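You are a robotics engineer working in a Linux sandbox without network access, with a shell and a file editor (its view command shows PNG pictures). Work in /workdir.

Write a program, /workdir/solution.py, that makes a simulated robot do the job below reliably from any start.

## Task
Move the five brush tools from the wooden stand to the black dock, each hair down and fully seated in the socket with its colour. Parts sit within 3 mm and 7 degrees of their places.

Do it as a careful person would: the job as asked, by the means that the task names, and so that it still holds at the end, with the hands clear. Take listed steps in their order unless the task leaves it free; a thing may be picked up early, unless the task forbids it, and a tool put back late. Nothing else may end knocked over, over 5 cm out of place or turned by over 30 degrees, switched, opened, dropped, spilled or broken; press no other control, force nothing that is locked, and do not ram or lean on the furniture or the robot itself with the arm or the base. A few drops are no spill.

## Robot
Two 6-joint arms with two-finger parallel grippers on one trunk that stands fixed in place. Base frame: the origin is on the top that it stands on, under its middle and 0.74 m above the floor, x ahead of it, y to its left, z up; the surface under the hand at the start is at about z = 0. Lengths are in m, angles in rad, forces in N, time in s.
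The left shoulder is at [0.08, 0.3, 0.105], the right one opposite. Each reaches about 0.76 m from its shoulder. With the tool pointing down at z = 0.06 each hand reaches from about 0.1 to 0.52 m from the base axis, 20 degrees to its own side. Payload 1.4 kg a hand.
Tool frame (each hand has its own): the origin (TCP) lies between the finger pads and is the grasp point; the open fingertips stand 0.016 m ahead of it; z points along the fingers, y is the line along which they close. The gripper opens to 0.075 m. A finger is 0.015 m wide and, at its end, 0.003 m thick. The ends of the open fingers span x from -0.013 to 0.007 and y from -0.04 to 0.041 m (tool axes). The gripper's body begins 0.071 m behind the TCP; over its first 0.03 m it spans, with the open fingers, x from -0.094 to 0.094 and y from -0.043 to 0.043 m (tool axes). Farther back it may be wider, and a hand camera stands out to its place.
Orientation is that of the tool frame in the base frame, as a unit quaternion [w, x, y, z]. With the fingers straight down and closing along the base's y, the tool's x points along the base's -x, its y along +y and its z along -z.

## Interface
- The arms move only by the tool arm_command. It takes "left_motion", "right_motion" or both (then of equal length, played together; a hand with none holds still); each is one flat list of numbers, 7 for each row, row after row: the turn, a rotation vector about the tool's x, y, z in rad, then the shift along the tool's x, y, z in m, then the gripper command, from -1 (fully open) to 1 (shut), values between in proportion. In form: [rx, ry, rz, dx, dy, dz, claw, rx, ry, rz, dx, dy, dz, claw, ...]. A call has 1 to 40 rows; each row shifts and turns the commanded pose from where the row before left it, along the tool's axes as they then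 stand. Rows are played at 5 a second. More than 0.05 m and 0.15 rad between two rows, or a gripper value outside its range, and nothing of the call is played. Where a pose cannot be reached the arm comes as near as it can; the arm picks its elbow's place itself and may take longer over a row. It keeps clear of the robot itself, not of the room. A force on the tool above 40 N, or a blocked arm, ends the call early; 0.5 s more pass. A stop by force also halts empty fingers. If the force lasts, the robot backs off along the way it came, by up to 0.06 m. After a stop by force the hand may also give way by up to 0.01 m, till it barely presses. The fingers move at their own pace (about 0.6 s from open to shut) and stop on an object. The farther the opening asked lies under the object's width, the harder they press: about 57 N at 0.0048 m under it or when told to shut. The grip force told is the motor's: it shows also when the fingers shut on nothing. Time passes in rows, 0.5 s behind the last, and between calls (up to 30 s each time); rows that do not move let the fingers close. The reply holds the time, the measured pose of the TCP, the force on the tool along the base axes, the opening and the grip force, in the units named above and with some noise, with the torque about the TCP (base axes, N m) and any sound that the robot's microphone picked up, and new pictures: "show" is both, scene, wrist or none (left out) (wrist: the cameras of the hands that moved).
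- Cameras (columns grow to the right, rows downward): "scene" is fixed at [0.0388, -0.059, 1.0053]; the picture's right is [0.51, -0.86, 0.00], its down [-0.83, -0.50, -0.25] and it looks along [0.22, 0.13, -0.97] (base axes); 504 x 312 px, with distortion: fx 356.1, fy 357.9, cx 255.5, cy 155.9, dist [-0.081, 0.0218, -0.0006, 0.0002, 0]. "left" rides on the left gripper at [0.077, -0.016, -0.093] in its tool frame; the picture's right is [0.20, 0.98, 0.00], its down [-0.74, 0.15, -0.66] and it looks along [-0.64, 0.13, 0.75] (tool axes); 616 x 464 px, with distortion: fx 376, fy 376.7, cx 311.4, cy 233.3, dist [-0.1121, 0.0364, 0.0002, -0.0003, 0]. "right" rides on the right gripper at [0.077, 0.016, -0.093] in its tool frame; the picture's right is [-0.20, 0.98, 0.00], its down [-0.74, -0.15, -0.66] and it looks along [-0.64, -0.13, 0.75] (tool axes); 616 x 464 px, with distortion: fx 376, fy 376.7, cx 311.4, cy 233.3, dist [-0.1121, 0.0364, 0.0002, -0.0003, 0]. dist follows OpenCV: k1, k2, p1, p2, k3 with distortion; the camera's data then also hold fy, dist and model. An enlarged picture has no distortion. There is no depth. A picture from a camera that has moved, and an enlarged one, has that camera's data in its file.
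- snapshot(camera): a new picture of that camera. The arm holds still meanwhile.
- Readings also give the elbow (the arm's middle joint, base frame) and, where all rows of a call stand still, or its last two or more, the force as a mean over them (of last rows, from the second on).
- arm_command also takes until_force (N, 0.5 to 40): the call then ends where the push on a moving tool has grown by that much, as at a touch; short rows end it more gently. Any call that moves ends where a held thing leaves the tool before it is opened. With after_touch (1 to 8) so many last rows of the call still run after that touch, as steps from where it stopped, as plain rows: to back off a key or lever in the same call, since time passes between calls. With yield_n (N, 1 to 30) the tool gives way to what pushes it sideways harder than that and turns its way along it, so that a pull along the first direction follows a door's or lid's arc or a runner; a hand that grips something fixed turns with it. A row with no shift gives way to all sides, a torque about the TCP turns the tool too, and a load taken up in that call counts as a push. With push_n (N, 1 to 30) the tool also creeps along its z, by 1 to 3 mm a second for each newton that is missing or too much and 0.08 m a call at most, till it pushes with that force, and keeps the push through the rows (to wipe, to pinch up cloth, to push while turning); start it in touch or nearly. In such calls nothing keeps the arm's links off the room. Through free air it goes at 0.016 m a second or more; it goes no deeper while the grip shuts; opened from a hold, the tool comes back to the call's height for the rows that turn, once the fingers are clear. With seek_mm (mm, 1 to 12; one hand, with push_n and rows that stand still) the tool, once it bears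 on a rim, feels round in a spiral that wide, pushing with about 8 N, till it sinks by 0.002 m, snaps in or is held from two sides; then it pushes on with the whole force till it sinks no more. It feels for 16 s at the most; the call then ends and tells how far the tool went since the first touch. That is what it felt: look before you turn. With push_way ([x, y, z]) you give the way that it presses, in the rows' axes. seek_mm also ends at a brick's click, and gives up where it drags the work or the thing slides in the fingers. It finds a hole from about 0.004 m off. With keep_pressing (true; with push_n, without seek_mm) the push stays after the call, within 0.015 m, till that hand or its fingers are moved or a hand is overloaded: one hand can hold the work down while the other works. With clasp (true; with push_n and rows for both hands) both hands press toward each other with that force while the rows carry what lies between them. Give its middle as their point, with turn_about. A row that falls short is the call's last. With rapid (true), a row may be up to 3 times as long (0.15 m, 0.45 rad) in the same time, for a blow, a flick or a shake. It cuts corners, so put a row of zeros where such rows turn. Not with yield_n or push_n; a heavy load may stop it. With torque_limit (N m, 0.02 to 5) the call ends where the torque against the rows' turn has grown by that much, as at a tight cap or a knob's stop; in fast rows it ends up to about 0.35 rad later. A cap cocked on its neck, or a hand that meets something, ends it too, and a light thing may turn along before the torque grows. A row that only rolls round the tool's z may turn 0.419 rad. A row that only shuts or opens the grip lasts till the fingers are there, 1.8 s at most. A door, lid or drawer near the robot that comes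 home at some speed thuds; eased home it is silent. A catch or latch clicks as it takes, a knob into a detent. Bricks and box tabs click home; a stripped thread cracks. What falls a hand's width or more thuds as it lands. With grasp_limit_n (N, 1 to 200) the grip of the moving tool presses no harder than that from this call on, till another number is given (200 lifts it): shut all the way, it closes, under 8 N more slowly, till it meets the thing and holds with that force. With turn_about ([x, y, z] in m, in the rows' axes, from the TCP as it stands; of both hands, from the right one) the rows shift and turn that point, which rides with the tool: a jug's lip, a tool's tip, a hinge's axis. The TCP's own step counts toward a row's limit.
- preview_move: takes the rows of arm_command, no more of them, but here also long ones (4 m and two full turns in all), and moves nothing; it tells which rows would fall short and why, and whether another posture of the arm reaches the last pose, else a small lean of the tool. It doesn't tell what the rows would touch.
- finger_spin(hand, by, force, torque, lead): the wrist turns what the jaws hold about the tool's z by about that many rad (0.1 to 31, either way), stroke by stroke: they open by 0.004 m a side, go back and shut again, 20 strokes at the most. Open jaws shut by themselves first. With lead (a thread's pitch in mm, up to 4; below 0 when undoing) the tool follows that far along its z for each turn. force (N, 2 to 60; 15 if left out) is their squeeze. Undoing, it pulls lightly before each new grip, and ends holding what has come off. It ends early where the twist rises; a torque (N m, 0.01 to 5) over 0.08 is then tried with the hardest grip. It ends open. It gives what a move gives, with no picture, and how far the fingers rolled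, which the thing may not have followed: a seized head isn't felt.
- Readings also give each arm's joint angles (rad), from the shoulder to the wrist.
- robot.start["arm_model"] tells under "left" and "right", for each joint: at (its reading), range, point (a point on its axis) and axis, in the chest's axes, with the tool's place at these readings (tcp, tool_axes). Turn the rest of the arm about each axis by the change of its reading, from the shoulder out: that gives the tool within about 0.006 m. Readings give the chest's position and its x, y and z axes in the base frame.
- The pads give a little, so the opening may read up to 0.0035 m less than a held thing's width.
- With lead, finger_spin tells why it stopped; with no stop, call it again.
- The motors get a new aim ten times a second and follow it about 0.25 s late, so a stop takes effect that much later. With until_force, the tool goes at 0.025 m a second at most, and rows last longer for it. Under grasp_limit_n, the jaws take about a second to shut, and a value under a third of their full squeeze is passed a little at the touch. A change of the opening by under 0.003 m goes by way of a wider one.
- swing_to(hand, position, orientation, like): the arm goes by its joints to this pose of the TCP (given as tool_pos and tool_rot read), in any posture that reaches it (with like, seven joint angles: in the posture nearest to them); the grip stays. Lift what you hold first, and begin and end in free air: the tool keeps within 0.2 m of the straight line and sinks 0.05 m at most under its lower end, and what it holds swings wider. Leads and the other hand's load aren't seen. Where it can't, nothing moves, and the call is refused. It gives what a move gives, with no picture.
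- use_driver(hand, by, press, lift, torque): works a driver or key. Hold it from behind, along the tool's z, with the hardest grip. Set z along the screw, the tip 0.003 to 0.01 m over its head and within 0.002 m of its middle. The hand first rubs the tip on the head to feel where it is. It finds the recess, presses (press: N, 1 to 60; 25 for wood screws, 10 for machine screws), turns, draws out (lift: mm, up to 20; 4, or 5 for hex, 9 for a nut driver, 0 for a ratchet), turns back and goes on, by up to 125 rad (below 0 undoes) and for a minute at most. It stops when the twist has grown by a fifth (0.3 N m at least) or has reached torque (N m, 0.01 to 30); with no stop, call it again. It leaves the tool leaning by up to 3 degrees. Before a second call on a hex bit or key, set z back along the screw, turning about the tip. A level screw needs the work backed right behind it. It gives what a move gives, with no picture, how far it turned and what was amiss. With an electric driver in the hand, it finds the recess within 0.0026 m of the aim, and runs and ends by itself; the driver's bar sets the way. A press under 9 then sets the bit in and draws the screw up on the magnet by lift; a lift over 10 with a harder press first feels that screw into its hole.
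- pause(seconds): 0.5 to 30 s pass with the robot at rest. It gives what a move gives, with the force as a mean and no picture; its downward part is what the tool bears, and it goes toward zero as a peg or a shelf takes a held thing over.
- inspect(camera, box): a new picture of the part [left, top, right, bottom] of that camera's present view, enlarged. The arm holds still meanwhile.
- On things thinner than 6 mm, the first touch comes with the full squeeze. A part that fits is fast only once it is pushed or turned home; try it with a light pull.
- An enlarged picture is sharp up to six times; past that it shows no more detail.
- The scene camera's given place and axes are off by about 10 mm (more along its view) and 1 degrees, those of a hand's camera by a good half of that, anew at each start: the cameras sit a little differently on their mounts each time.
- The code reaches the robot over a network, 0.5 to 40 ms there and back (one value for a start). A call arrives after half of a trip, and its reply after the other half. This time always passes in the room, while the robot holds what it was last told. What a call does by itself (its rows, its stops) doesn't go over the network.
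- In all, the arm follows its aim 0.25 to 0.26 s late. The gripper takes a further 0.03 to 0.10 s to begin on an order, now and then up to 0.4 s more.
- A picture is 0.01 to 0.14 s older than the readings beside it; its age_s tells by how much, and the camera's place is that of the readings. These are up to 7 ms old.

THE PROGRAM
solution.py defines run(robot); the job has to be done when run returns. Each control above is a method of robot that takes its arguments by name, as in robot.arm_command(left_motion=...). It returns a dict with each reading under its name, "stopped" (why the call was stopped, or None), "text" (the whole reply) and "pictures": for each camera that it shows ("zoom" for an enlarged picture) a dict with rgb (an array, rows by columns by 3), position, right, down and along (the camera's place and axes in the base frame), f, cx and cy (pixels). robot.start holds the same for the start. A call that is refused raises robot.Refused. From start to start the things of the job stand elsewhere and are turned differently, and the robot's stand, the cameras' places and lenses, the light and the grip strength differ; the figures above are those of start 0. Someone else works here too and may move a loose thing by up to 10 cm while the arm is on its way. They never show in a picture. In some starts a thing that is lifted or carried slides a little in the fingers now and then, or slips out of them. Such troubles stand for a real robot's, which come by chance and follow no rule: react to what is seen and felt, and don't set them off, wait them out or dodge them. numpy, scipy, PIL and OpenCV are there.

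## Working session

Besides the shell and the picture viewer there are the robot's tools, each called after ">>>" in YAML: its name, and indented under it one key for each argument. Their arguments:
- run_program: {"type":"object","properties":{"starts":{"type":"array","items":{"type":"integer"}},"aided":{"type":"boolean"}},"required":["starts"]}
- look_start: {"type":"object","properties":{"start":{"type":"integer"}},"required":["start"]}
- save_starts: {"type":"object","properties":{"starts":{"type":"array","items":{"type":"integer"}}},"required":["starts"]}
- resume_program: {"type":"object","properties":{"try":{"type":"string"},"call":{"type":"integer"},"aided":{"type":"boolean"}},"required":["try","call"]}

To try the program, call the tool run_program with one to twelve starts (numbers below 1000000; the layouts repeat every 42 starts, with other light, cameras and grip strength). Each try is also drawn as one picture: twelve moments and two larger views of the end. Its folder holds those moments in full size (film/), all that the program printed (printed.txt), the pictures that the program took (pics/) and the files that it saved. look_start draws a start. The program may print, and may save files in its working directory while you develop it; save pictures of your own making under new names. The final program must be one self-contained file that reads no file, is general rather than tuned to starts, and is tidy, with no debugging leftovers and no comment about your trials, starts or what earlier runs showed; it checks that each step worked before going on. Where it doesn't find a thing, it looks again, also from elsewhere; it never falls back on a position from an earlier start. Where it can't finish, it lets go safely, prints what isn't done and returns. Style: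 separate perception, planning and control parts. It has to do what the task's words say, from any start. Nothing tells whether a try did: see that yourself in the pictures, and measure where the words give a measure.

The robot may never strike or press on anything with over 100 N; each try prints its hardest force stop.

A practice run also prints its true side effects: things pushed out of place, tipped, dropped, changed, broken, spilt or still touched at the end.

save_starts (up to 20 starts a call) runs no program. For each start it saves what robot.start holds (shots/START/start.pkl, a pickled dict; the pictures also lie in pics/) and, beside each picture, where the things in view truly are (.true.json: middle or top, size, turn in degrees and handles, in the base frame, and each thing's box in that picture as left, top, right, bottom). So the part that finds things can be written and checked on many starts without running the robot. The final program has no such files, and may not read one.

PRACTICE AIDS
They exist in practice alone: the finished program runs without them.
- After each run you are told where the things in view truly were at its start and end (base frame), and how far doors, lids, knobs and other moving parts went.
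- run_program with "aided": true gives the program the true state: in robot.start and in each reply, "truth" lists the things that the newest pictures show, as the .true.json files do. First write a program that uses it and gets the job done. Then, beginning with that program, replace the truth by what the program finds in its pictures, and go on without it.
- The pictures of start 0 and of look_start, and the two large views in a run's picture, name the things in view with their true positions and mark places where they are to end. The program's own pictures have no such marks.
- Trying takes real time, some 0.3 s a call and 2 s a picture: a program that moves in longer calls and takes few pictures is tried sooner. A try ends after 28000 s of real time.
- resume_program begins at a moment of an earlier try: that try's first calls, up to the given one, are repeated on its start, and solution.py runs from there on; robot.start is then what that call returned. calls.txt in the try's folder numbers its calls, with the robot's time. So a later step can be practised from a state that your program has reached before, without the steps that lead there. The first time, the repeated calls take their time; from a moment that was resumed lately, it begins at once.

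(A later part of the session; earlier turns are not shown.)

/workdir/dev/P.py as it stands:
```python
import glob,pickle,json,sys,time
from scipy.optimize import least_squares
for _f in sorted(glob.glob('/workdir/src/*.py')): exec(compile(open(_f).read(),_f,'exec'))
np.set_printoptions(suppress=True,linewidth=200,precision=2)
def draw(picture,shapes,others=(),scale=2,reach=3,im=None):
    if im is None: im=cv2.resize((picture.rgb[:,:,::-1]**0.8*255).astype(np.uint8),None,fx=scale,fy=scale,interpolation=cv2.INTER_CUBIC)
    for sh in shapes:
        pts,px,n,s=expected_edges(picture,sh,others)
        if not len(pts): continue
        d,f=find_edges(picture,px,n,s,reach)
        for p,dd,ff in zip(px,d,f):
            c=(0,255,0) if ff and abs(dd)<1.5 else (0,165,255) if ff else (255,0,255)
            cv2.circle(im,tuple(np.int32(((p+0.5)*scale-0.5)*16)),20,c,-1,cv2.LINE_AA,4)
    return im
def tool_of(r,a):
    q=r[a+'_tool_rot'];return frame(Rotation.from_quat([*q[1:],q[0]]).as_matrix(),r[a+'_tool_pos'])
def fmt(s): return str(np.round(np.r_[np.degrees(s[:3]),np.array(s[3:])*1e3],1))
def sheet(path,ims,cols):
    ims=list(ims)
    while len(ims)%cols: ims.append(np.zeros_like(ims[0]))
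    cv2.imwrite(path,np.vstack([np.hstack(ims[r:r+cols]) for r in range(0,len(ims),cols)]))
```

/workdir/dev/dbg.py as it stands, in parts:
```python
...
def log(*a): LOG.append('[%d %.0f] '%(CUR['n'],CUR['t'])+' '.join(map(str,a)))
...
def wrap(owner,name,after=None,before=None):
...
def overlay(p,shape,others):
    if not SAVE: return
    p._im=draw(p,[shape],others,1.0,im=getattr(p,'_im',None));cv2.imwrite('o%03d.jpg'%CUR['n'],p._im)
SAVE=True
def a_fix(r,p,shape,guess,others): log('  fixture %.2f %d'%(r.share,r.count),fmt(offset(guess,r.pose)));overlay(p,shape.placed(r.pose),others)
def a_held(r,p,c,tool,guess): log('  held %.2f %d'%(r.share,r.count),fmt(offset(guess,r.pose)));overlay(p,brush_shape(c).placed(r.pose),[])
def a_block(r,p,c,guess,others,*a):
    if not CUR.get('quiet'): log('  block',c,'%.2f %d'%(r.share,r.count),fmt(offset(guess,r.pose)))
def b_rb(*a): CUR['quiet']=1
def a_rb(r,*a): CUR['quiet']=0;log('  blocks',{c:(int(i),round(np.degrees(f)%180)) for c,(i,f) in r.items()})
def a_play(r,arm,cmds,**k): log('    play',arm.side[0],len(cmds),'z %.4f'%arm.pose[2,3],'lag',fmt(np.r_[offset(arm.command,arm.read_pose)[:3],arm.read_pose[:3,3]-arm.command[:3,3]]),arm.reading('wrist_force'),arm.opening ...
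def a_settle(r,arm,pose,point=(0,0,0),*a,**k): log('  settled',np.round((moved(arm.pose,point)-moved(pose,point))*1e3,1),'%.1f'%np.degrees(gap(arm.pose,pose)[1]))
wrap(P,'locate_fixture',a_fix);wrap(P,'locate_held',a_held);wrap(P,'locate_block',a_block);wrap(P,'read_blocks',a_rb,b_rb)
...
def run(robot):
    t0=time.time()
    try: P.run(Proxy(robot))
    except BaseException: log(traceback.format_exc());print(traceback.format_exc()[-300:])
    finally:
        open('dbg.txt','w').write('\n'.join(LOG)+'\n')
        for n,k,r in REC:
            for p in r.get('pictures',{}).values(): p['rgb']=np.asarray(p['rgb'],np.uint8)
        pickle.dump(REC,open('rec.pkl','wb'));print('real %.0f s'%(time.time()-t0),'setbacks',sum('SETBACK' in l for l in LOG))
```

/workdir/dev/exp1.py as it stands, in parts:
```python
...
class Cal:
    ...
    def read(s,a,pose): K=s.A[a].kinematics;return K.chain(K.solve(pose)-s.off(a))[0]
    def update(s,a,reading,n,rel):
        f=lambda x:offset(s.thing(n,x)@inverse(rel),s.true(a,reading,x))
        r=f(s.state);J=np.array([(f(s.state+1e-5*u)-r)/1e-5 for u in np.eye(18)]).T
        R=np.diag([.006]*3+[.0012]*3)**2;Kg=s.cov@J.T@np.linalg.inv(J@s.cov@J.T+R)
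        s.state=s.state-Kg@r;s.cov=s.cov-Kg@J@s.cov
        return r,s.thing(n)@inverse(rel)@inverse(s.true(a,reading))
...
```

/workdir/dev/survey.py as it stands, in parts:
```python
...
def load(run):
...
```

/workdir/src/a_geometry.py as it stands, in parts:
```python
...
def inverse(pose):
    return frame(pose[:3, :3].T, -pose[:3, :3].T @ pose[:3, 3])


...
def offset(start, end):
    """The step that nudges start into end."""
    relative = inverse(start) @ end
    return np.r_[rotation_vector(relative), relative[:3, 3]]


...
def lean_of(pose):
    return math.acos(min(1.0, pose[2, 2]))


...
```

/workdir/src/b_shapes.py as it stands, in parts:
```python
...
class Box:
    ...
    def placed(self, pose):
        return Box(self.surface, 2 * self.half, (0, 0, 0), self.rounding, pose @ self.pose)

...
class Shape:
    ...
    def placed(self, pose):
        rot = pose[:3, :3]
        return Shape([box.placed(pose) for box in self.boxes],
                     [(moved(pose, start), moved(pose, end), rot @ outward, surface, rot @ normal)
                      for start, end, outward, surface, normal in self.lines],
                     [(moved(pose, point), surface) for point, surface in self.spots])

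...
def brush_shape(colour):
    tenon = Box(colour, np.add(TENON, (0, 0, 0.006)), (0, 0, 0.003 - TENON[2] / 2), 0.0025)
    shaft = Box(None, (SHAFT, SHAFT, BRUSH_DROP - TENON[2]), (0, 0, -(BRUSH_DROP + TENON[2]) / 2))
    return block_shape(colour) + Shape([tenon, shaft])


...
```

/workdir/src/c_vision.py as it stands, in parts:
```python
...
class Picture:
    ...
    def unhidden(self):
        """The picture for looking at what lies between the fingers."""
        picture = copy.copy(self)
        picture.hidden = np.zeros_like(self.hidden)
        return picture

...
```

>>> run_program:
  starts: [14]
  aided: true

```text
start 14: the program ran to its end; ended at 188 s after 130 calls; force stops 0; side effects: red tool is still touched; picture: runs/012_start14/film.png
truly, at the start (base frame, m): yellow brush tool middle [0.363, 0.249, 0.071], turned -77.0 degrees; blue brush tool middle [0.261, 0.169, 0.071], turned -162.0 degrees; red brush tool middle [0.335, 0.18, 0.071], turned -32.0 degrees; white brush tool middle [0.289, 0.238, 0.071], turned -132.0 degrees; green brush tool middle [0.307, 0.11, 0.071], turned -52.0 degrees; drying stand middle [0.305, 0.192, 0.041], turned -112.0 degrees; leaflet middle [0.573, -0.062, 0.133], turned -80.0 degrees
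truly, at the end (base frame, m): yellow brush tool middle [0.325, -0.132, 0.071], turned -90.0 degrees; blue brush tool middle [0.325, -0.248, 0.071], turned 90.0 degrees; red brush tool middle [0.32, -0.063, 0.144], turned -90.0 degrees; white brush tool middle [0.325, -0.306, 0.071], turned -90.0 degrees; green brush tool middle [0.325, -0.19, 0.071], turned -90.0 degrees; leaflet middle [0.573, -0.062, 0.133], turned -80.0 degrees; drying stand middle [0.305, 0.192, 0.041], turned -112.0 degrees
self.aim(pose))
                                                         ~~~~~~~~^^^^^^
  File "/workdir/dev/dbg.py", line 21, in g
    try: r=f(*a,**k)
           ~^^^^^^^^
  File "/workdir/src/h_arm.py", line 43, in aim
    raise Setback("a pose is out of reach")
P.Setback: a pose is out of reach

real 151 s setbacks 1
```

```bash
cd /workdir/runs/012_start14; grep "^\[" dbg.txt | grep -E "MOVE|held|fixture|block |settled|STOP|SETB|PLACE" | cut -c1-100 | tail -n +8 | awk '{$2="";print}' | paste - - | column -t -s$'\t' | cut -c1-170; grep "^\[" dbg.txt | tail -12 | cut -c1-170
```

```text
[125 185]   fixture 0.67 143 [-0.2  0.   0.2 -1.8  0.5  0.1]
[126 186]     play l 2 z 0.1806 lag [ 0.3 -0.   0.4 -0.4 -1.   0.1] [-0.3, 0.8, -2.4] 0.0269 
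[127 187]     play l 1 z 0.1806 lag [ 0.1  0.1  0.1 -0.6 -0.8 -0.2] [-0.3, 0.8, -1.0] 0.0269 
[128 187]     play l 1 z 0.1805 lag [ 0.1 -0.1 -0.  -0.6 -0.7 -0.6] [0.7, -1.1, 0.1] 0.0269 
[128 187]   settled [-0.1 -0.9 -0.5] 0.4
[128 187] SIGHT dock
[129 187]   held 0.78 56 [ 0.1  0.7  0.1 -0.2  0.1  0.1]
[129 187]   fixture 0.87 162 [ 0.1 -0.1 -0.2  1.8 -1.6  0.7]
[130 188]     play l 1 z 0.1813 lag [-0.1 -0.1  0.  -0.6 -0.5 -0.2] [1.9, -1.7, 0.7] 0.0269 
[130 188]   settled [0.6 0.8 0.2] 0.3
[130 188] SETBACK in aim : a pose is out of reach
[130 188] Traceback (most recent call last):bash: column: command not found
```

```bash
cd /workdir/runs/012_start14; grep "^\[" dbg.txt | grep -E "MOVE|held|fixture|block |settled|STOP|SETB|PLACE" | cut -c1-100 | tail -n +8 | awk '{$2="";print}' | paste - - | cut -c1-170
```

```text
[14  settled [-0.6 -0.2 0. ] 0.2	[15  fixture 0.83 310 [ 0.1 0.1 -0.2 0.9 0.1 -0.1]
[15  block yellow 0.97 69 [-0. 0. -0.1 0.2 0.1 -0. ]	[17  settled [0.1 0.2 0.2] 0.2
[19  PLACE	[21  held 0.74 57 [ 0. -0.8 0.1 -0.8 0.1 -1.3]
[21  fixture 0.24 54 [ 2.1 0.4 1.3 -0.2 4.8 -6.6]	[21  fixture 0.77 147 [-0.5 -0.7 3.4 -8.3 -2.1 5.1]
[23  settled [-1. -0.7 0.3] 0.4	[24  held 0.70 54 [ 0. -0.5 0.1 0.4 0. -0.2]
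[24  fixture 0.73 157 [ 0. -0. 0.2 -1.3 1.1 0.8]	[25  settled [ 0.1 -0.4 -1.5] 0.2
[27  held 0.70 53 [-0. -0.5 0.1 0.4 0. -0.1]	[27  fixture 0.70 154 [ 0.1 -0.3 -0. 1. -0.5 -0.1]
[28  settled [ 0.1 -0.5 0.9] 0.3	[33  fixture 0.67 243 [-0.1 -0.2 -0.5 1.2 -1.8 -0.5]
[33  block yellow 0.91 63 [-0. 0.1 0.4 0. 0.1 -0.2]	[33  MOVE ('white', 'left', 0, 25, 'stand', 3, 'dock', 0)
[35  fixture 0.98 253 [-0.7 -0.4 0.2 -0.6 -2.9 -0.6]	[35  block white 0.97 62 [-0. 0. 0.2 0.1 0.1 -0. ]
[36  settled [-1.1 -0.2 -0.2] 0.3	[37  fixture 0.84 263 [-0. -0. -0. 0.6 0.3 0.2]
[37  block white 0.92 65 [-0. 0. -0.1 0.1 0.1 -0. ]	[38  settled [-0.9 0.2 0. ] 0.2
[40  PLACE	[42  held 0.51 40 [ 0. -0.6 0. -1.4 0.4 -1.4]
[42  fixture 0.66 136 [-0.2 -0. -0.1 0.4 -1.2 0.2]	[43  settled [ 0.9 -0. 1.2] 0.4
[45  held 0.42 32 [-0. -0.6 0.1 0.5 0.2 -0.2]	[45  fixture 0.67 149 [-0.2 -0.5 0.1 1.2 0.9 0.5]
[48  settled [-0.2 -0.2 0.7] 0.2	[53  fixture 0.63 227 [ 0.3 0.1 -0.1 0.1 -0.4 -0.8]
[53  fixture 0.63 227 [ 0.3 0.1 -0.4 -5.6 -4.6 1.6]	[53  block white 0.78 52 [ 0.3 -0.2 0.2 0. -0. -0. ]
[53  MOVE ('green', 'right', 1, 25, 'stand', 2, 'dock', 2)	[56  fixture 0.88 284 [-0.5 0.6 -0.1 2.5 -2.3 2.5]
[56  block green 1.00 66 [-0. 0. -0.3 0.1 0.1 -0. ]	[57  settled [-0.9 -1.5 -0.3] 0.5
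[58  fixture 0.86 296 [-0. 0.1 -0. -0.6 0.7 1.2]	[58  block green 0.97 69 [-0. 0. 0.3 0. 0.1 -0. ]
[60  settled [ 0.1 -0.3 0.6] 0.3	[62  PLACE
[64  held 0.79 62 [-1.1 -0.1 -0.1 -0.6 -0.9 -0.1]	[64  fixture 0.86 320 [ 0.1 -0.4 0.1 1.4 1. -0.7]
[66  settled [-1.4 -0.1 0.6] 0.5	[68  held 0.82 65 [-0.3 -0. 0. -0.1 -0.2 -0. ]
[68  fixture 0.87 449 [-0.1 0. -0.1 0.2 0.4 0.4]	[69  settled [-0.5 -0.2 -0.6] 0.3
[74  fixture 0.86 470 [-0.1 0.1 0.1 0.2 -0.3 0. ]	[74  block green 0.93 66 [-0.8 -0.1 0.1 0.1 0.2 -0.4]
[74  MOVE ('blue', 'right', 1, 35, 'stand', 4, 'dock', 3)	[76  fixture 0.81 245 [-0.5 0.3 0.2 -0.9 -3.8 0.8]
[76  block blue 0.87 61 [ 0. -0. 4.8 -0.4 -0.2 -0.1]	[77  settled [-0.9 -1.7 0.9] 0.4
[78  fixture 0.88 226 [ 0.1 0. -0.2 0.7 1. 0.1]	[78  block blue 0.95 71 [-0. -0. 0.1 -0. 0.1 -0.1]
[80  settled [ 0.2 -0.4 -0.7] 0.5	[82  PLACE
[84  held 0.71 56 [-0.6 0. 0. 0.2 -0.1 0.2]	[84  fixture 0.89 225 [-0.2 -0.4 -0.1 2.5 0.7 -0. ]
[86  settled [-0.9 -0.1 0.5] 0.5	[88  held 0.65 51 [ 0.4 0.1 0. -0. 0. -0.2]
[88  fixture 0.84 487 [-0. 0. -0. -0.6 0.1 0.2]	[90  settled [ 0.4 -0.3 0.5] 0.3
[95  fixture 0.89 485 [ 0.2 0. 0. -0.1 -0.8 0.6]	[95  block blue 0.93 68 [-1.4 0.2 0.4 0.2 0.1 -0.2]
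[95  MOVE ('white', 'right', 2, 20, 'dock', 0, 'dock', 4)	[97  fixture 0.79 162 [-0.2 -0.3 0.6 -2.8 -1.2 0.1]
[97  block white 0.96 47 [ 0. 0. -0. 0.3 -0.1 -0.1]	[99  settled [ 0.2 -0.3 0.3] 0.2
[100  fixture 0.82 218 [-0.1 -0. 0. 0. -0. -0.3]	[100  block white 0.96 51 [-0. 0. 0.3 0.3 -0.1 -0.1]
[102  settled [-0.5 -0.6 -0.2] 0.1	[104  PLACE
[106  held 0.69 51 [ 0. -0.4 -0.1 -0.9 0.3 0. ]	[106  fixture 0.86 139 [-0.3 0.1 -0.2 2.2 -1.3 0.2]
[107  settled [0.2 0.1 3. ] 0.6	[109  held 0.49 35 [-0.1 -0. -0.1 -0. -0. 0. ]
[109  fixture 0.72 174 [-0. -0.3 0.3 -0.8 -0.7 -1. ]	[109  settled [-0.4 -0.5 0.3] 0.5
[114  fixture 0.71 187 [-0.2 0. 0.3 0.6 -0.6 -0.5]	[114  block white 0.70 37 [-0.3 0. -0.1 -0. -0.1 -0.3]
[114  MOVE ('red', 'left', 0, 25, 'stand', 1, 'dock', 0)	[117  fixture 1.00 268 [-0.3 0.1 0.1 -0.4 3.8 -0.3]
[117  block red 1.00 62 [ 0. 0. 0.1 0. 0. -0. ]	[118  settled [-0.7 0.2 0.4] 0.2
[119  fixture 0.99 260 [ 0. -0.1 0. -0.2 -0.3 -0.3]	[119  block red 0.96 68 [ 0. 0. -0.1 0. 0. -0.1]
[121  settled [0.1 0.2 0.1] 0.2	[123  PLACE
[125  held 0.78 57 [ -0. -13.1 0.1 6.9 0.2 -6.5]	[125  fixture 0.67 143 [-0.2 0. 0.2 -1.8 0.5 0.1]
[128  settled [-0.1 -0.9 -0.5] 0.4	[129  held 0.78 56 [ 0.1 0.7 0.1 -0.2 0.1 0.1]
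[129  fixture 0.87 162 [ 0.1 -0.1 -0.2 1.8 -1.6 0.7]	[130  settled [0.6 0.8 0.2] 0.3
[130  SETBACK in aim : a pose is out of reach	
```

```bash
cd /workdir/runs/012_start14; ls film | head -20; python3 - <<'E'
import cv2,numpy as np
ims=[cv2.resize(cv2.imread(f'o{n:03d}.jpg')[0:330,230:450],None,fx=1.7,fy=1.7) for n in(119,125,129,45)]
cv2.imwrite('../../tmp/g.png',np.hstack(ims))
import pickle
R=pickle.load(open('rec.pkl','rb'))
for n in range(119,131):
    t=R[n][2].get('truth',[]);print(n,R[n][0],[(x['centre'],x['tilt'],x['yaw']) for x in t if x['name'].startswith('red')],R[n][2].get('left_opening'),R[n][2].get('left_grip_force'))
E
```

```text
00_0s.png
01_13s.png
02_21s.png
03_38s.png
04_55s.png
05_68s.png
06_87s.png
07_97s.png
08_121s.png
09_142s.png
10_161s.png
11_188s.png
119 snapshot [([0.335, 0.18, 0.071], 0, -32.0)] None None
120 arm_command [([0.335, 0.18, 0.071], 0, -32.0)] 0.0399 0.1
121 arm_command [([0.335, 0.18, 0.071], 0, -32.0)] 0.0399 0.1
122 arm_command [([0.335, 0.18, 0.071], 0, -32.0)] 0.0269 57.5
123 arm_command [([0.335, 0.179, 0.146], 0, -32.0)] 0.0269 58.5
124 arm_command [([0.323, -0.08, 0.147], 8, -90.0)] 0.0269 58.2
125 snapshot [([0.323, -0.08, 0.147], 8, -90.0)] None None
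126 arm_command [([0.322, -0.067, 0.144], 6, -90.0)] 0.0269 58.3
127 arm_command [([0.32, -0.063, 0.143], 6, -90.0)] 0.0269 57.8
128 arm_command [([0.32, -0.062, 0.143], 6, -89.0)] 0.0269 58.1
129 snapshot [([0.32, -0.062, 0.143], 6, -89.0)] None None
130 arm_command [([0.32, -0.063, 0.144], 6, -90.0)] 0.0269 57.9
```

View /workdir/tmp/g.png

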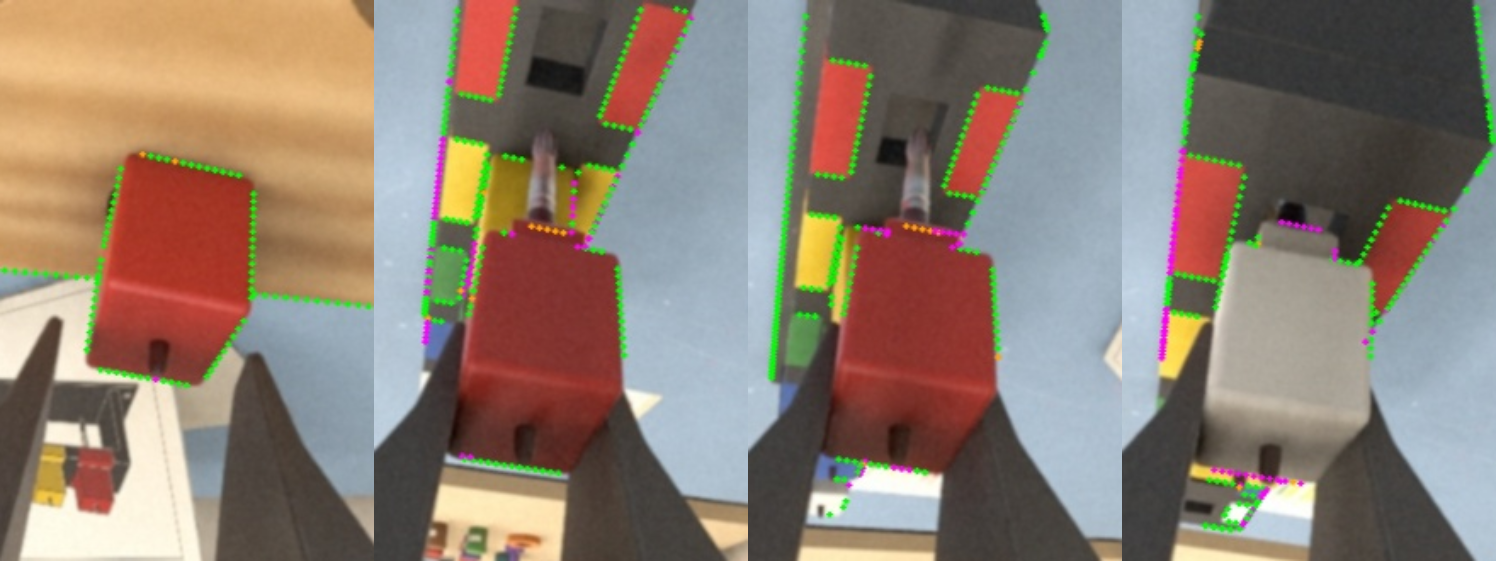

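```bash
cd /workdir; git add -A src dev >/dev/null 2>&1; git -c user.name=a -c user.email=a@b commit -qm "first flow" ; python3 - <<'E'
s=open('dev/dbg.py').read()
s=s.replace("def a_held(r,p,c,tool,guess): log('  held %.2f %d'%(r.share,r.count),fmt(offset(guess,r.pose)));overlay(p,brush_shape(c).placed(r.pose),[])",
"""HELD=[]
def a_held(r,p,c,tool,guess):
    tr=[(x['centre'],x['tilt']) for x in REC[-1][2].get('truth',[]) if x['name'].startswith(c)]
    log('  held %.2f %d'%(r.share,r.count),fmt(offset(guess,r.pose)),'lean %.1f'%np.degrees(lean_of(r.pose)),tr)
    if SAVE: p._im=draw(p.unhidden(),[brush_shape(c).placed(r.pose)],[],1.0,im=getattr(p,'_im',None))
    HELD.append((CUR['n'],c,inverse(tool)@p.pose,tool,inverse(tool)@guess,CUR.get('G')))
wrap(P.Job,'lift',before=lambda job,arm,*a:CUR.update(G=arm.load))""")
s=s.replace("pickle.dump(REC,open('rec.pkl','wb'));","pickle.dump(REC,open('rec.pkl','wb'));pickle.dump(HELD,open('held.pkl','wb'));").replace("print(traceback.format_exc()[-300:])","print(traceback.format_exc()[-110:])")
open('dev/dbg.py','w').write(s)
E
```

```text
bash: git: command not found
```

>>> run_program:
  starts: [0,1,2,3,4,5,6,7]
  aided: true

```text
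start 0: the program ran to its end; ended at 207 s after 141 calls; force stops 0; side effects: none; picture: runs/013_start0/film.png
truly, at the start (base frame, m): yellow brush tool middle [0.316, 0.3, 0.071], turned -34.0 degrees; blue brush tool middle [0.297, 0.171, 0.071], turned -119.0 degrees; red brush tool middle [0.343, 0.229, 0.071], turned 11.0 degrees; white brush tool middle [0.27, 0.241, 0.071], turned -89.0 degrees; green brush tool middle [0.37, 0.159, 0.071], turned -9.0 degrees; drying stand middle [0.313, 0.217, 0.041], turned -69.0 degrees; leaflet middle [0.581, -0.053, 0.133], turned -95.0 degrees
truly, at the end (base frame, m): yellow brush tool middle [0.275, -0.082, 0.071], turned -90.0 degrees; blue brush tool middle [0.275, -0.198, 0.071], turned -90.0 degrees; red brush tool middle [0.275, -0.024, 0.071], turned -90.0 degrees; white brush tool middle [0.275, -0.256, 0.071], turned -90.0 degrees; green brush tool middle [0.275, -0.14, 0.071], turned -90.0 degrees; drying stand middle [0.313, 0.217, 0.041], turned -69.0 degrees
real 186 s setbacks 0

start 1: the program ran to its end; ended at 19 s after 13 calls; force stops 0; side effects: none; picture: runs/013_start1/film.png
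truly, at the start (base frame, m): yellow brush tool middle [0.28, 0.104, 0.071], turned -45.0 degrees; blue brush tool middle [0.235, -0.018, 0.071], turned -130.0 degrees; red brush tool middle [0.292, 0.03, 0.071], turned 0.0 degrees; white brush tool middle [0.223, 0.056, 0.071], turned -100.0 degrees; green brush tool middle [0.305, -0.044, 0.071], turned -20.0 degrees; leaflet middle [0.553, -0.2, 0.133], turned -86.0 degrees; drying stand middle [0.261, 0.024, 0.041], turned -80.0 degrees
truly, at the end (base frame, m): yellow brush tool middle [0.28, 0.104, 0.071], turned -45.0 degrees; blue brush tool middle [0.235, -0.018, 0.071], turned -130.0 degrees; red brush tool middle [0.292, 0.03, 0.071], turned 0.0 degrees; white brush tool middle [0.223, 0.056, 0.071], turned -100.0 degrees; green brush tool middle [0.305, -0.044, 0.071], turned -20.0 degrees; leaflet middle [0.553, -0.2, 0.133], turned -86.0 degrees; drying stand middle [0.261, 0.024, 0.041], turned -80.0 degrees
e 71, in survey
    raise Setback(f"the {fixture} is not to be found")
P.Setback: the dock is not to be found

real 12 s setbacks 1

start 2: the program ran to its end; ended at 202 s after 140 calls; force stops 0; side effects: none; picture: runs/013_start2/film.png
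truly, at the start (base frame, m): yellow brush tool middle [0.419, 0.221, 0.071], turned -75.0 degrees; blue brush tool middle [0.321, 0.137, 0.071], turned -160.0 degrees; red brush tool middle [0.394, 0.151, 0.071], turned -30.0 degrees; white brush tool middle [0.347, 0.208, 0.071], turned -130.0 degrees; green brush tool middle [0.369, 0.08, 0.071], turned -50.0 degrees; drying stand middle [0.364, 0.161, 0.041], turned -110.0 degrees; leaflet middle [0.641, -0.069, 0.133], turned -85.0 degrees
truly, at the end (base frame, m): yellow brush tool middle [0.325, -0.132, 0.071], turned -90.0 degrees; blue brush tool middle [0.325, -0.248, 0.071], turned -90.0 degrees; red brush tool middle [0.325, -0.074, 0.071], turned -90.0 degrees; white brush tool middle [0.325, -0.306, 0.071], turned 90.0 degrees; green brush tool middle [0.325, -0.19, 0.071], turned -90.0 degrees; drying stand middle [0.364, 0.162, 0.041], turned -110.0 degrees
real 177 s setbacks 0

start 3: the program ran to its end; ended at 228 s after 146 calls; force stops 0; side effects: none; picture: runs/013_start3/film.png
truly, at the start (base frame, m): yellow brush tool middle [0.438, 0.208, 0.071], turned -70.0 degrees; blue brush tool middle [0.347, 0.116, 0.071], turned -155.0 degrees; red brush tool middle [0.418, 0.135, 0.071], turned -25.0 degrees; white brush tool middle [0.366, 0.188, 0.071], turned -125.0 degrees; green brush tool middle [0.399, 0.063, 0.071], turned -45.0 degrees; drying stand middle [0.387, 0.144, 0.041], turned -105.0 degrees; leaflet middle [0.623, -0.047, 0.133], turned -97.0 degrees
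truly, at the end (base frame, m): yellow brush tool middle [0.325, -0.132, 0.071], turned -90.0 degrees; blue brush tool middle [0.325, -0.248, 0.071], turned -90.0 degrees; red brush tool middle [0.325, -0.074, 0.071], turned -91.0 degrees; white brush tool middle [0.325, -0.306, 0.071], turned -90.0 degrees; green brush tool middle [0.325, -0.19, 0.071], turned -91.0 degrees; drying stand middle [0.387, 0.144, 0.041], turned -105.0 degrees
real 197 s setbacks 0

start 4: the program ran to its end; ended at 30 s after 17 calls; force stops 0; side effects: none; picture: runs/013_start4/film.png
truly, at the start (base frame, m): yellow brush tool middle [0.366, 0.325, 0.071], turned -88.0 degrees; blue brush tool middle [0.25, 0.266, 0.071], turned -173.0 degrees; red brush tool middle [0.324, 0.262, 0.071], turned -43.0 degrees; white brush tool middle [0.292, 0.329, 0.071], turned -143.0 degrees; green brush tool middle [0.283, 0.2, 0.071], turned -63.0 degrees; drying stand middle [0.298, 0.28, 0.041], turned -123.0 degrees; leaflet middle [0.574, 0.076, 0.133], turned -95.0 degrees
truly, at the end (base frame, m): yellow brush tool middle [0.366, 0.325, 0.071], turned -88.0 degrees; blue brush tool middle [0.25, 0.266, 0.071], turned -173.0 degrees; red brush tool middle [0.324, 0.262, 0.071], turned -43.0 degrees; white brush tool middle [0.292, 0.329, 0.071], turned -143.0 degrees; green brush tool middle [0.283, 0.2, 0.071], turned -63.0 degrees; drying stand middle [0.298, 0.28, 0.041], turned -123.0 degrees; leaflet middle [0.574, 0.076, 0.133], turned -95.0 degrees
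 71, in survey
    raise Setback(f"the {fixture} is not to be found")
P.Setback: the stand is not to be found

real 18 s setbacks 1

start 5: the program ran to its end; ended at 192 s after 122 calls; force stops 0; side effects: none; picture: runs/013_start5/film.png
truly, at the start (base frame, m): yellow brush tool middle [0.274, 0.139, 0.071], turned -64.0 degrees; blue brush tool middle [0.192, 0.039, 0.071], turned -149.0 degrees; red brush tool middle [0.261, 0.065, 0.071], turned -19.0 degrees; white brush tool middle [0.204, 0.113, 0.071], turned -119.0 degrees; green brush tool middle [0.249, -0.009, 0.071], turned -39.0 degrees; leaflet middle [0.528, -0.055, 0.133], turned -86.0 degrees; drying stand middle [0.23, 0.07, 0.041], turned -99.0 degrees
truly, at the end (base frame, m): yellow brush tool middle [0.325, -0.232, 0.071], turned -90.0 degrees; blue brush tool middle [0.325, -0.348, 0.071], turned 90.0 degrees; red brush tool middle [0.325, -0.174, 0.071], turned -90.0 degrees; white brush tool middle [0.325, -0.406, 0.071], turned 89.0 degrees; green brush tool middle [0.325, -0.29, 0.071], turned 90.0 degrees; drying stand middle [0.23, 0.07, 0.041], turned -99.0 degrees
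real 175 s setbacks 0

start 6: the program ran to its end; ended at 186 s after 116 calls; force stops 0; side effects: none; picture: runs/013_start6/film.png
truly, at the start (base frame, m): yellow brush tool middle [0.214, 0.203, 0.071], turned -18.0 degrees; blue brush tool middle [0.23, 0.075, 0.071], turned -103.0 degrees; red brush tool middle [0.259, 0.143, 0.071], turned 27.0 degrees; white brush tool middle [0.185, 0.135, 0.071], turned -73.0 degrees; green brush tool middle [0.304, 0.083, 0.071], turned 7.0 degrees; drying stand middle [0.233, 0.124, 0.041], turned -53.0 degrees; leaflet middle [0.568, -0.048, 0.133], turned -83.0 degrees
truly, at the end (base frame, m): yellow brush tool middle [0.325, -0.132, 0.071], turned -90.0 degrees; blue brush tool middle [0.325, -0.248, 0.071], turned -90.0 degrees; red brush tool middle [0.325, -0.074, 0.071], turned -90.0 degrees; white brush tool middle [0.325, -0.306, 0.071], turned 90.0 degrees; green brush tool middle [0.325, -0.19, 0.071], turned -90.0 degrees; drying stand middle [0.233, 0.124, 0.041], turned -53.0 degrees
real 157 s setbacks 0

start 7: the program ran to its end; ended at 830 s after 295 calls; force stops 0; side effects: none; picture: runs/013_start7/film.png
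truly, at the start (base frame, m): yellow brush tool middle [0.285, 0.142, 0.071], turned -29.0 degrees; blue brush tool middle [0.276, 0.012, 0.071], turned -114.0 degrees; red brush tool middle [0.318, 0.074, 0.071], turned 16.0 degrees; white brush tool middle [0.244, 0.08, 0.071], turned -84.0 degrees; green brush tool middle [0.35, 0.006, 0.071], turned -4.0 degrees; leaflet middle [0.539, -0.247, 0.133], turned -99.0 degrees; drying stand middle [0.289, 0.06, 0.041], turned -64.0 degrees
truly, at the end (base frame, m): yellow brush tool middle [0.325, -0.232, 0.071], turned -89.0 degrees; blue brush tool middle [0.325, -0.348, 0.071], turned 90.0 degrees; red brush tool middle [0.325, -0.174, 0.071], turned 90.0 degrees; white brush tool middle [0.325, -0.406, 0.071], turned 90.0 degrees; green brush tool middle [0.325, -0.29, 0.071], turned -90.0 degrees; leaflet middle [0.539, -0.247, 0.133], turned -99.0 degrees; drying stand middle [0.289, 0.06, 0.041], turned -64.0 degrees
the stand is not where it was
the stand is not where it was
the stand is not where it was
the stand is not where it was
the stand is not where it was
the stand is not where it was
the stand is not where it was
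the stand is not where it was
the stand is not where it was
the stand is not where it was
the stand is not where it was
the stand is not where it was
the stand is not where it was
the stand is not where it was
the stand is not where it was
the stand is not where it was
the stand is not where it was
the stand is not where it was
the stand is not where it was
the stand is not where it was
the stand is not where it was
the stand is not where it was
the stand is not where it was
the stand is not where it was
the stand is not where it was
real 595 s setbacks 25
```

```bash
cd /workdir/runs; for s in 1 4; do grep "^\[" 013_start$s/dbg.txt | grep -vE "play|PARK|SEARCH|mount" | cut -c1-120 | head -16; echo; done; grep "^\[" 013_start7/dbg.txt | grep -B6 -m1 SETB | cut -c1-150; for s in 0 2 3 5 6 7; do grep -h "held" 013_start$s/dbg.txt | awk '{$2="";print}' | sed 's/\[(\[[^]]*\]//' | awk -F'[][]' '{split($3,a," "); if (a[2]>2.5||a[2]<-2.5||a[4]>2.5||a[4]<-2.5||a[6]>2.5||a[6]<-2.5) print "'$s'",$0}'; done
```

```text
[0 0] WORK
[4 6] SURVEY dock
[5 6]   scene 0.87 [0.271, -0.275] -90
[8 10]   scene 0.87 [0.271, -0.275] -90
[12 17]   scene 0.88 [0.271, -0.275] -90
[13 19] SETBACK in survey : the dock is not to be found
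[13 19] Traceback (most recent call last):

[0 0] WORK
[4 6] SURVEY dock
[5 6]   scene 0.31 [0.256, -0.041] -88
[6 11] READ_FIXTURE dock
[7 11]   fixture 0.69 298 [-1.2 -2.4 -3.4  2.7 -4.1  9.2]
[7 11]   labels ['white', 'red', 'yellow', 'green', 'blue']
[7 11] SURVEY stand
[9 17]   scene 0.60 [0.262, 0.262] -123
[12 21]   scene 0.59 [0.262, 0.262] -123
[16 28]   scene 0.58 [0.262, 0.262] -123
[17 30] SETBACK in survey : the stand is not to be found
[17 30] Traceback (most recent call last):

[18 38]   block yellow 0.62 24 [ 0.   0.   0.6 -0.  -0.   0. ]
[19 42]     play r 4 z 0.1299 lag [-0.5  0.2 -0.1 -0.4 -0.6  1.1] [-0.3, 1.6, 0.6] 0.048 {'until_force': 15.0}
[19 42]   settled [-0.5 -0.6  0.9] 0.6
[19 42] SIGHT stand
[20 42]   fixture 0.42 106 [ 0.8  0.5  1.1 -2.9 -5.2  0.4]
[20 42]   fixture 0.34 93 [-1.   0.8  1.6 -0.5 -0.9  0.2]
[20 42] SETBACK in sight : the stand is not where it was
6 [41  held 0.79 58 [ 0.1 -1.3 0.1 0.2 0.4 -3.1] lean 4.5 , 6)]
6 [105  held 0.79 65 [ 0.1 -0.7 -0. -0. -0.3 -4.1] lean 0.8 , 6)]
```

```bash
cd /workdir/runs; python3 - <<'E'
import cv2,numpy as np,glob
f=['013_start7/o018.jpg','013_start7/o020.jpg','013_start4/o007.jpg',sorted(glob.glob('013_start4/pics/*scene.png'))[1]]
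ims=[cv2.resize(cv2.imread(x),(616,464)) for x in f]
cv2.imwrite('../tmp/g.png',np.vstack([np.hstack(ims[:2]),np.hstack(ims[2:])]))
E
grep -h "held\|MOVE" 013_start6/dbg.txt | cut -c1-150; grep "^\[" 013_start7/dbg.txt | sed -n 14,36p | cut -c1-140
```

```text
[11 18] MOVE ('yellow', 'left', 0, 30, 'stand', 0, 'dock', 1)
[21 34]   held 0.84 63 [-0.  -1.2  0.1  0.1  0.  -1.7] lean 4.3 [([0.319, -0.128, 0.144], 5)]
[24 36]   held 0.78 58 [ 0.   0.9  0.1 -0.1  0.2 -0.3] lean 2.9 [([0.323, -0.128, 0.145], 4)]
[26 39]   held 0.75 56 [-0.  -0.9  0.1  0.2 -0.1  0.2] lean 0.6 [([0.323, -0.131, 0.088], 1)]
[32 45] MOVE ('red', 'left', 0, 20, 'stand', 1, 'dock', 0)
[41 63]   held 0.79 58 [ 0.1 -1.3  0.1  0.2  0.4 -3.1] lean 4.5 [([0.322, -0.072, 0.149], 6)]
[46 68]   held 0.66 49 [-0.  -1.2  0.1  0.4 -0.  -0.2] lean 0.9 [([0.326, -0.073, 0.088], 1)]
[53 74] MOVE ('green', 'right', 1, 20, 'stand', 2, 'dock', 2)
[64 102]   held 0.80 70 [-0.1 -0.1 -0.   0.5 -0.6 -0.1] lean 0.3 [([0.322, -0.189, 0.15], 1)]
[68 106]   held 0.88 77 [ 0.4  0.  -0.1  0.   0.  -0.1] lean 0.4 [([0.325, -0.191, 0.089], 1)]
[74 112] MOVE ('white', 'right', 0, 20, 'stand', 3, 'dock', 4)
[85 138]   held 0.57 47 [ 0.1  0.5  0.  -1.2 -0.5  0.2] lean 4.4 [([0.321, -0.304, 0.15], 5)]
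[89 143]   held 0.46 38 [ 0.  -0.5  0.  -0.   0.   0.6] lean 0.5 [([0.325, -0.305, 0.09], 0)]
[95 149] MOVE ('blue', 'right', 0, 20, 'stand', 4, 'dock', 3)
[105 167]   held 0.79 65 [ 0.1 -0.7 -0.  -0.  -0.3 -4.1] lean 0.8 [([0.324, -0.245, 0.147], 6)]
[108 171]   held 0.65 53 [ 0.1 -0.6 -0.1  0.2  0.  -0.1] lean 0.6 [([0.324, -0.246, 0.088], 5)]
[114 177] MOVE None
[7 9]   fixture 0.90 443 [ 1.8  1.9  2.1 -1.5  0.3  0.3]
[7 9]   labels ['red', 'yellow', 'green', 'blue', 'white']
[7 9] SURVEY stand
[7 9] PARK 0
[8 12]     play r 10 z 0.2409 lag [ 0.2  0.2 -0.3 -2.1  0.4  0.7] [-0.3, 1.3, -1.1] 0.075 
[8 12] SEARCH_SCENE stand
[9 12]   scene 0.68 [0.286, 0.079] -63
[10 17]     play l 21 z 0.2103 lag [-0.2  0.   0.1  0.3 -1.8  0.3] [-0.6, 1.6, -1.1] 0.075 
[10 17] READ_FIXTURE stand
[11 17]   blocks {}
[11 17]   fixture 0.37 58 [-0.5 -0.5  0.7 -2.6  3.4  1.7]
[11 17]   blocks {'yellow': (0, 40), 'green': (2, 60)}
[11 17]   fixture 0.54 108 [-0.6  0.6  0.7 -1.5 -1.   2.7]
[11 17]   blocks {'yellow': (0, 39), 'green': (2, 61)}
[11 17]   fixture 0.66 132 [-1.3  1.7  1.  -0.9 -2.1  4. ]
[12 20]     play l 6 z 0.1909 lag [ 0.1 -0.1  0.3 -1.3  0.2  0.9] [-0.9, 1.5, -1.5] 0.075 
[12 20] READ_FIXTURE stand
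[13 20]   blocks {'green': (2, 60), 'blue': (4, 140)}
[13 20]   fixture 0.33 86 [-0.   0.1  1.6  2.9 -3.5  2.7]
[13 20]   blocks {'blue': (4, 138)}
[13 20]   fixture 0.44 108 [-0.6  1.1  1.2 -0.5 -0.8  1.6]
[13 20]   blocks {'blue': (4, 137)}
[13 20]   fixture 0.48 120 [-0.7  0.9  0.8 -1.3 -1.2  2. ]
```

View /workdir/tmp/g.png

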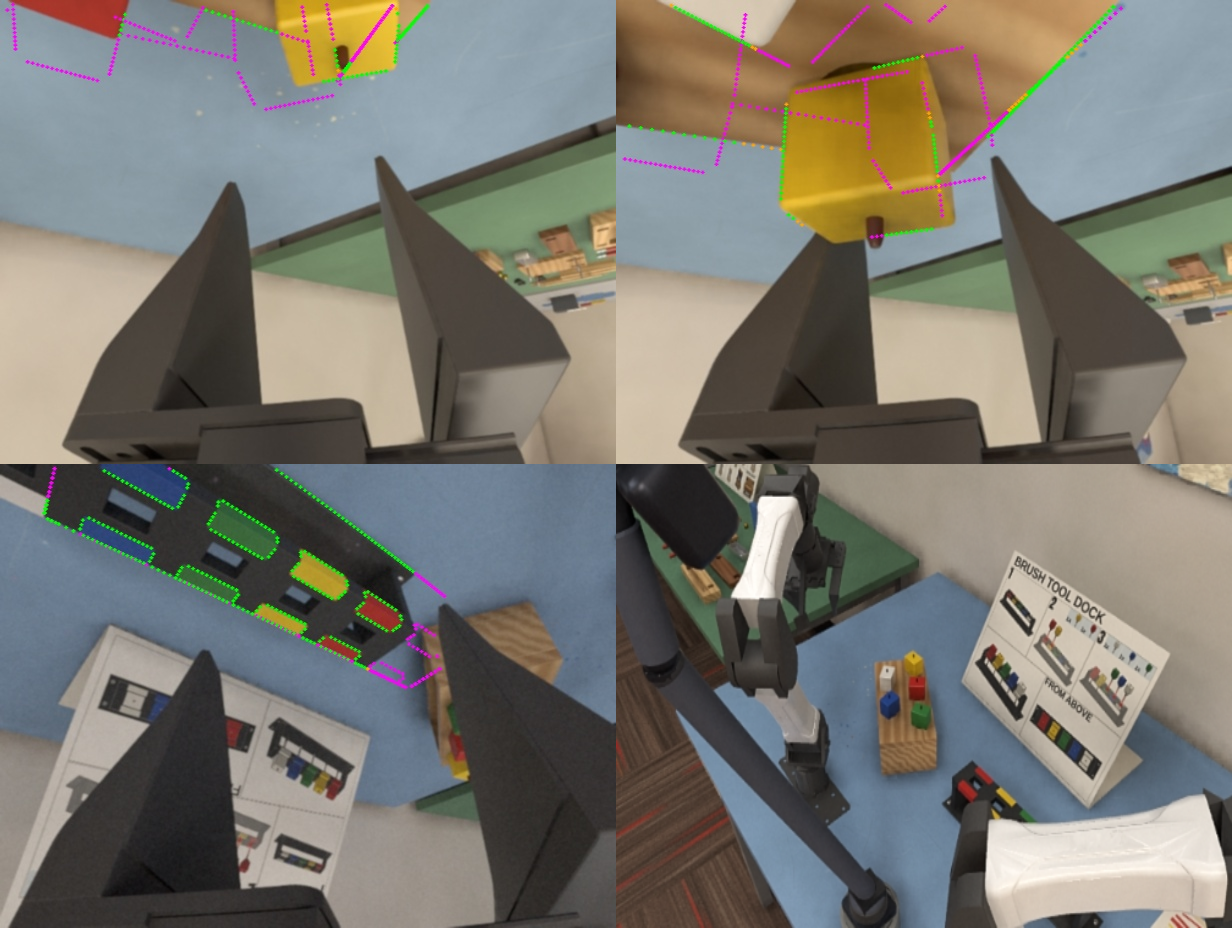

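```bash
cd /workdir/runs; python3 - <<'E'
import cv2,numpy as np,glob
ims=[cv2.imread(x) for x in['013_start7/pics/'+f for f in sorted(__import__('os').listdir('013_start7/pics')) if f.endswith('left.png')][2:4]]
low=np.hstack([cv2.resize(cv2.imread(f'013_start6/o{n:03d}.jpg')[20:340,200:420],(308,448)) for n in(64,85,105,108)])
cv2.imwrite('../tmp/g.png',np.vstack([np.hstack(ims),low]))
E
grep "^\[" 013_start7/dbg.txt | sed -n 37,52p | cut -c1-140; grep "^\[" 013_start6/dbg.txt | tail -22 | cut -c1-150 | head -16
```

```text
[14 24]     play l 10 z 0.1908 lag [-0.4  0.3 -0.1  0.5  0.4  0.8] [-1.9, 1.7, -0.8] 0.075 
[14 24] READ_FIXTURE stand
[15 24]   blocks {'yellow': (0, 41), 'red': (1, 80), 'green': (2, 61)}
[15 24]   fixture 0.82 203 [-2.9  3.5  0.8 -3.5 -3.2  8. ]
[15 24]   blocks {'yellow': (0, 35), 'red': (1, 80), 'green': (2, 60), 'white': (3, 160), 'blue': (4, 137)}
[15 24]   fixture 0.86 286 [-0.2  0.2  0.  -0.  -0.   0.2]
[15 24]   blocks {'yellow': (0, 35), 'red': (1, 80), 'green': (2, 60), 'white': (3, 160), 'blue': (4, 137)}
[15 24]   fixture 0.85 284 [-0.  0.  0. -0.  0.  0.]
[15 24] MOVE ('yellow', 'right', 1, 30, 'stand', 0, 'dock', 1)
[15 24] PARK
[16 33]     play l 26 z 0.2390 lag [-0.3  0.3  0.  -1.3  0.9 -0.8] [-0.5, -0.1, -1.5] 0.075 
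[16 33] PICK
[17 38]     play r 26 z 0.1675 lag [ 0.  -0.1  0.  -1.8 -0.4  3.7] [-0.8, -2.1, -1.4] 0.048 
[17 38] SIGHT stand
[18 38]   fixture 0.10 17 [-0.2 -0.7 -0.2 -2.3  2.2 -3. ]
[18 38]   fixture 0.60 67 [ 0.8 -0.5  1.9  0.8 -2.  -1.6]
[105 167]   held 0.79 65 [ 0.1 -0.7 -0.  -0.  -0.3 -4.1] lean 0.8 [([0.324, -0.245, 0.147], 6)]
[105 167]   fixture 0.70 106 [-0.3 -0.8 -0.1  0.4 -0.2 -1.2]
[106 168]     play r 1 z 0.1812 lag [-0.  -0.1 -0.2 -0.5  0.5  0.1] [-0.4, -0.1, 0.0] 0.027 
[106 168]   settled [0.7 0.3 1.8] 0.6
[107 171]     play r 4 z 0.1250 lag [-0.3  0.2 -0.1 -1.   0.1 -0.4] [0.9, 0.7, 0.4] 0.027 {'until_force': 15.0}
[107 171] SIGHT dock
[108 171]   held 0.65 53 [ 0.1 -0.6 -0.1  0.2  0.  -0.1] lean 0.6 [([0.324, -0.246, 0.088], 5)]
[108 171]   fixture 0.74 190 [ 0.4  0.2  0.1 -1.  -0.2 -0.8]
[109 173]     play r 1 z 0.1256 lag [-0.3 -0.  -0.1 -0.9 -0.  -0.4] [2.4, -0.4, 0.1] 0.027 
[109 173]   settled [-0.1 -0.2  0.1] 0.3
[110 174]     play r 5 z 0.1095 lag [ 0.   0.4 -0.1 -1.1 -1.3  2.5] [1.5, -0.7, 9.0] 0.027 {'until_force': 15.0}
[111 175]     play r 1 z 0.1104 lag [ 0.1 -0.1 -0.  -0.3 -0.6  0.9] [1.5, 0.4, 0.9] 0.027 
[112 176]     play r 3 z 0.1103 lag [ 0.1 -0.1 -0.  -0.1 -0.5  0.8] [-0.3, -0.2, 0.0] 0.0391 
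[113 177]     play r 2 z 0.1431 lag [ 0.1  0.2 -0.1 -1.6 -1.2 -0.4] [-0.2, -1.2, -1.2] 0.0391 
[113 177] SIGHT dock
[114 177]   fixture 0.69 305 [-0.2  0.   0.1 -0.4 -0.4  0.2]
```

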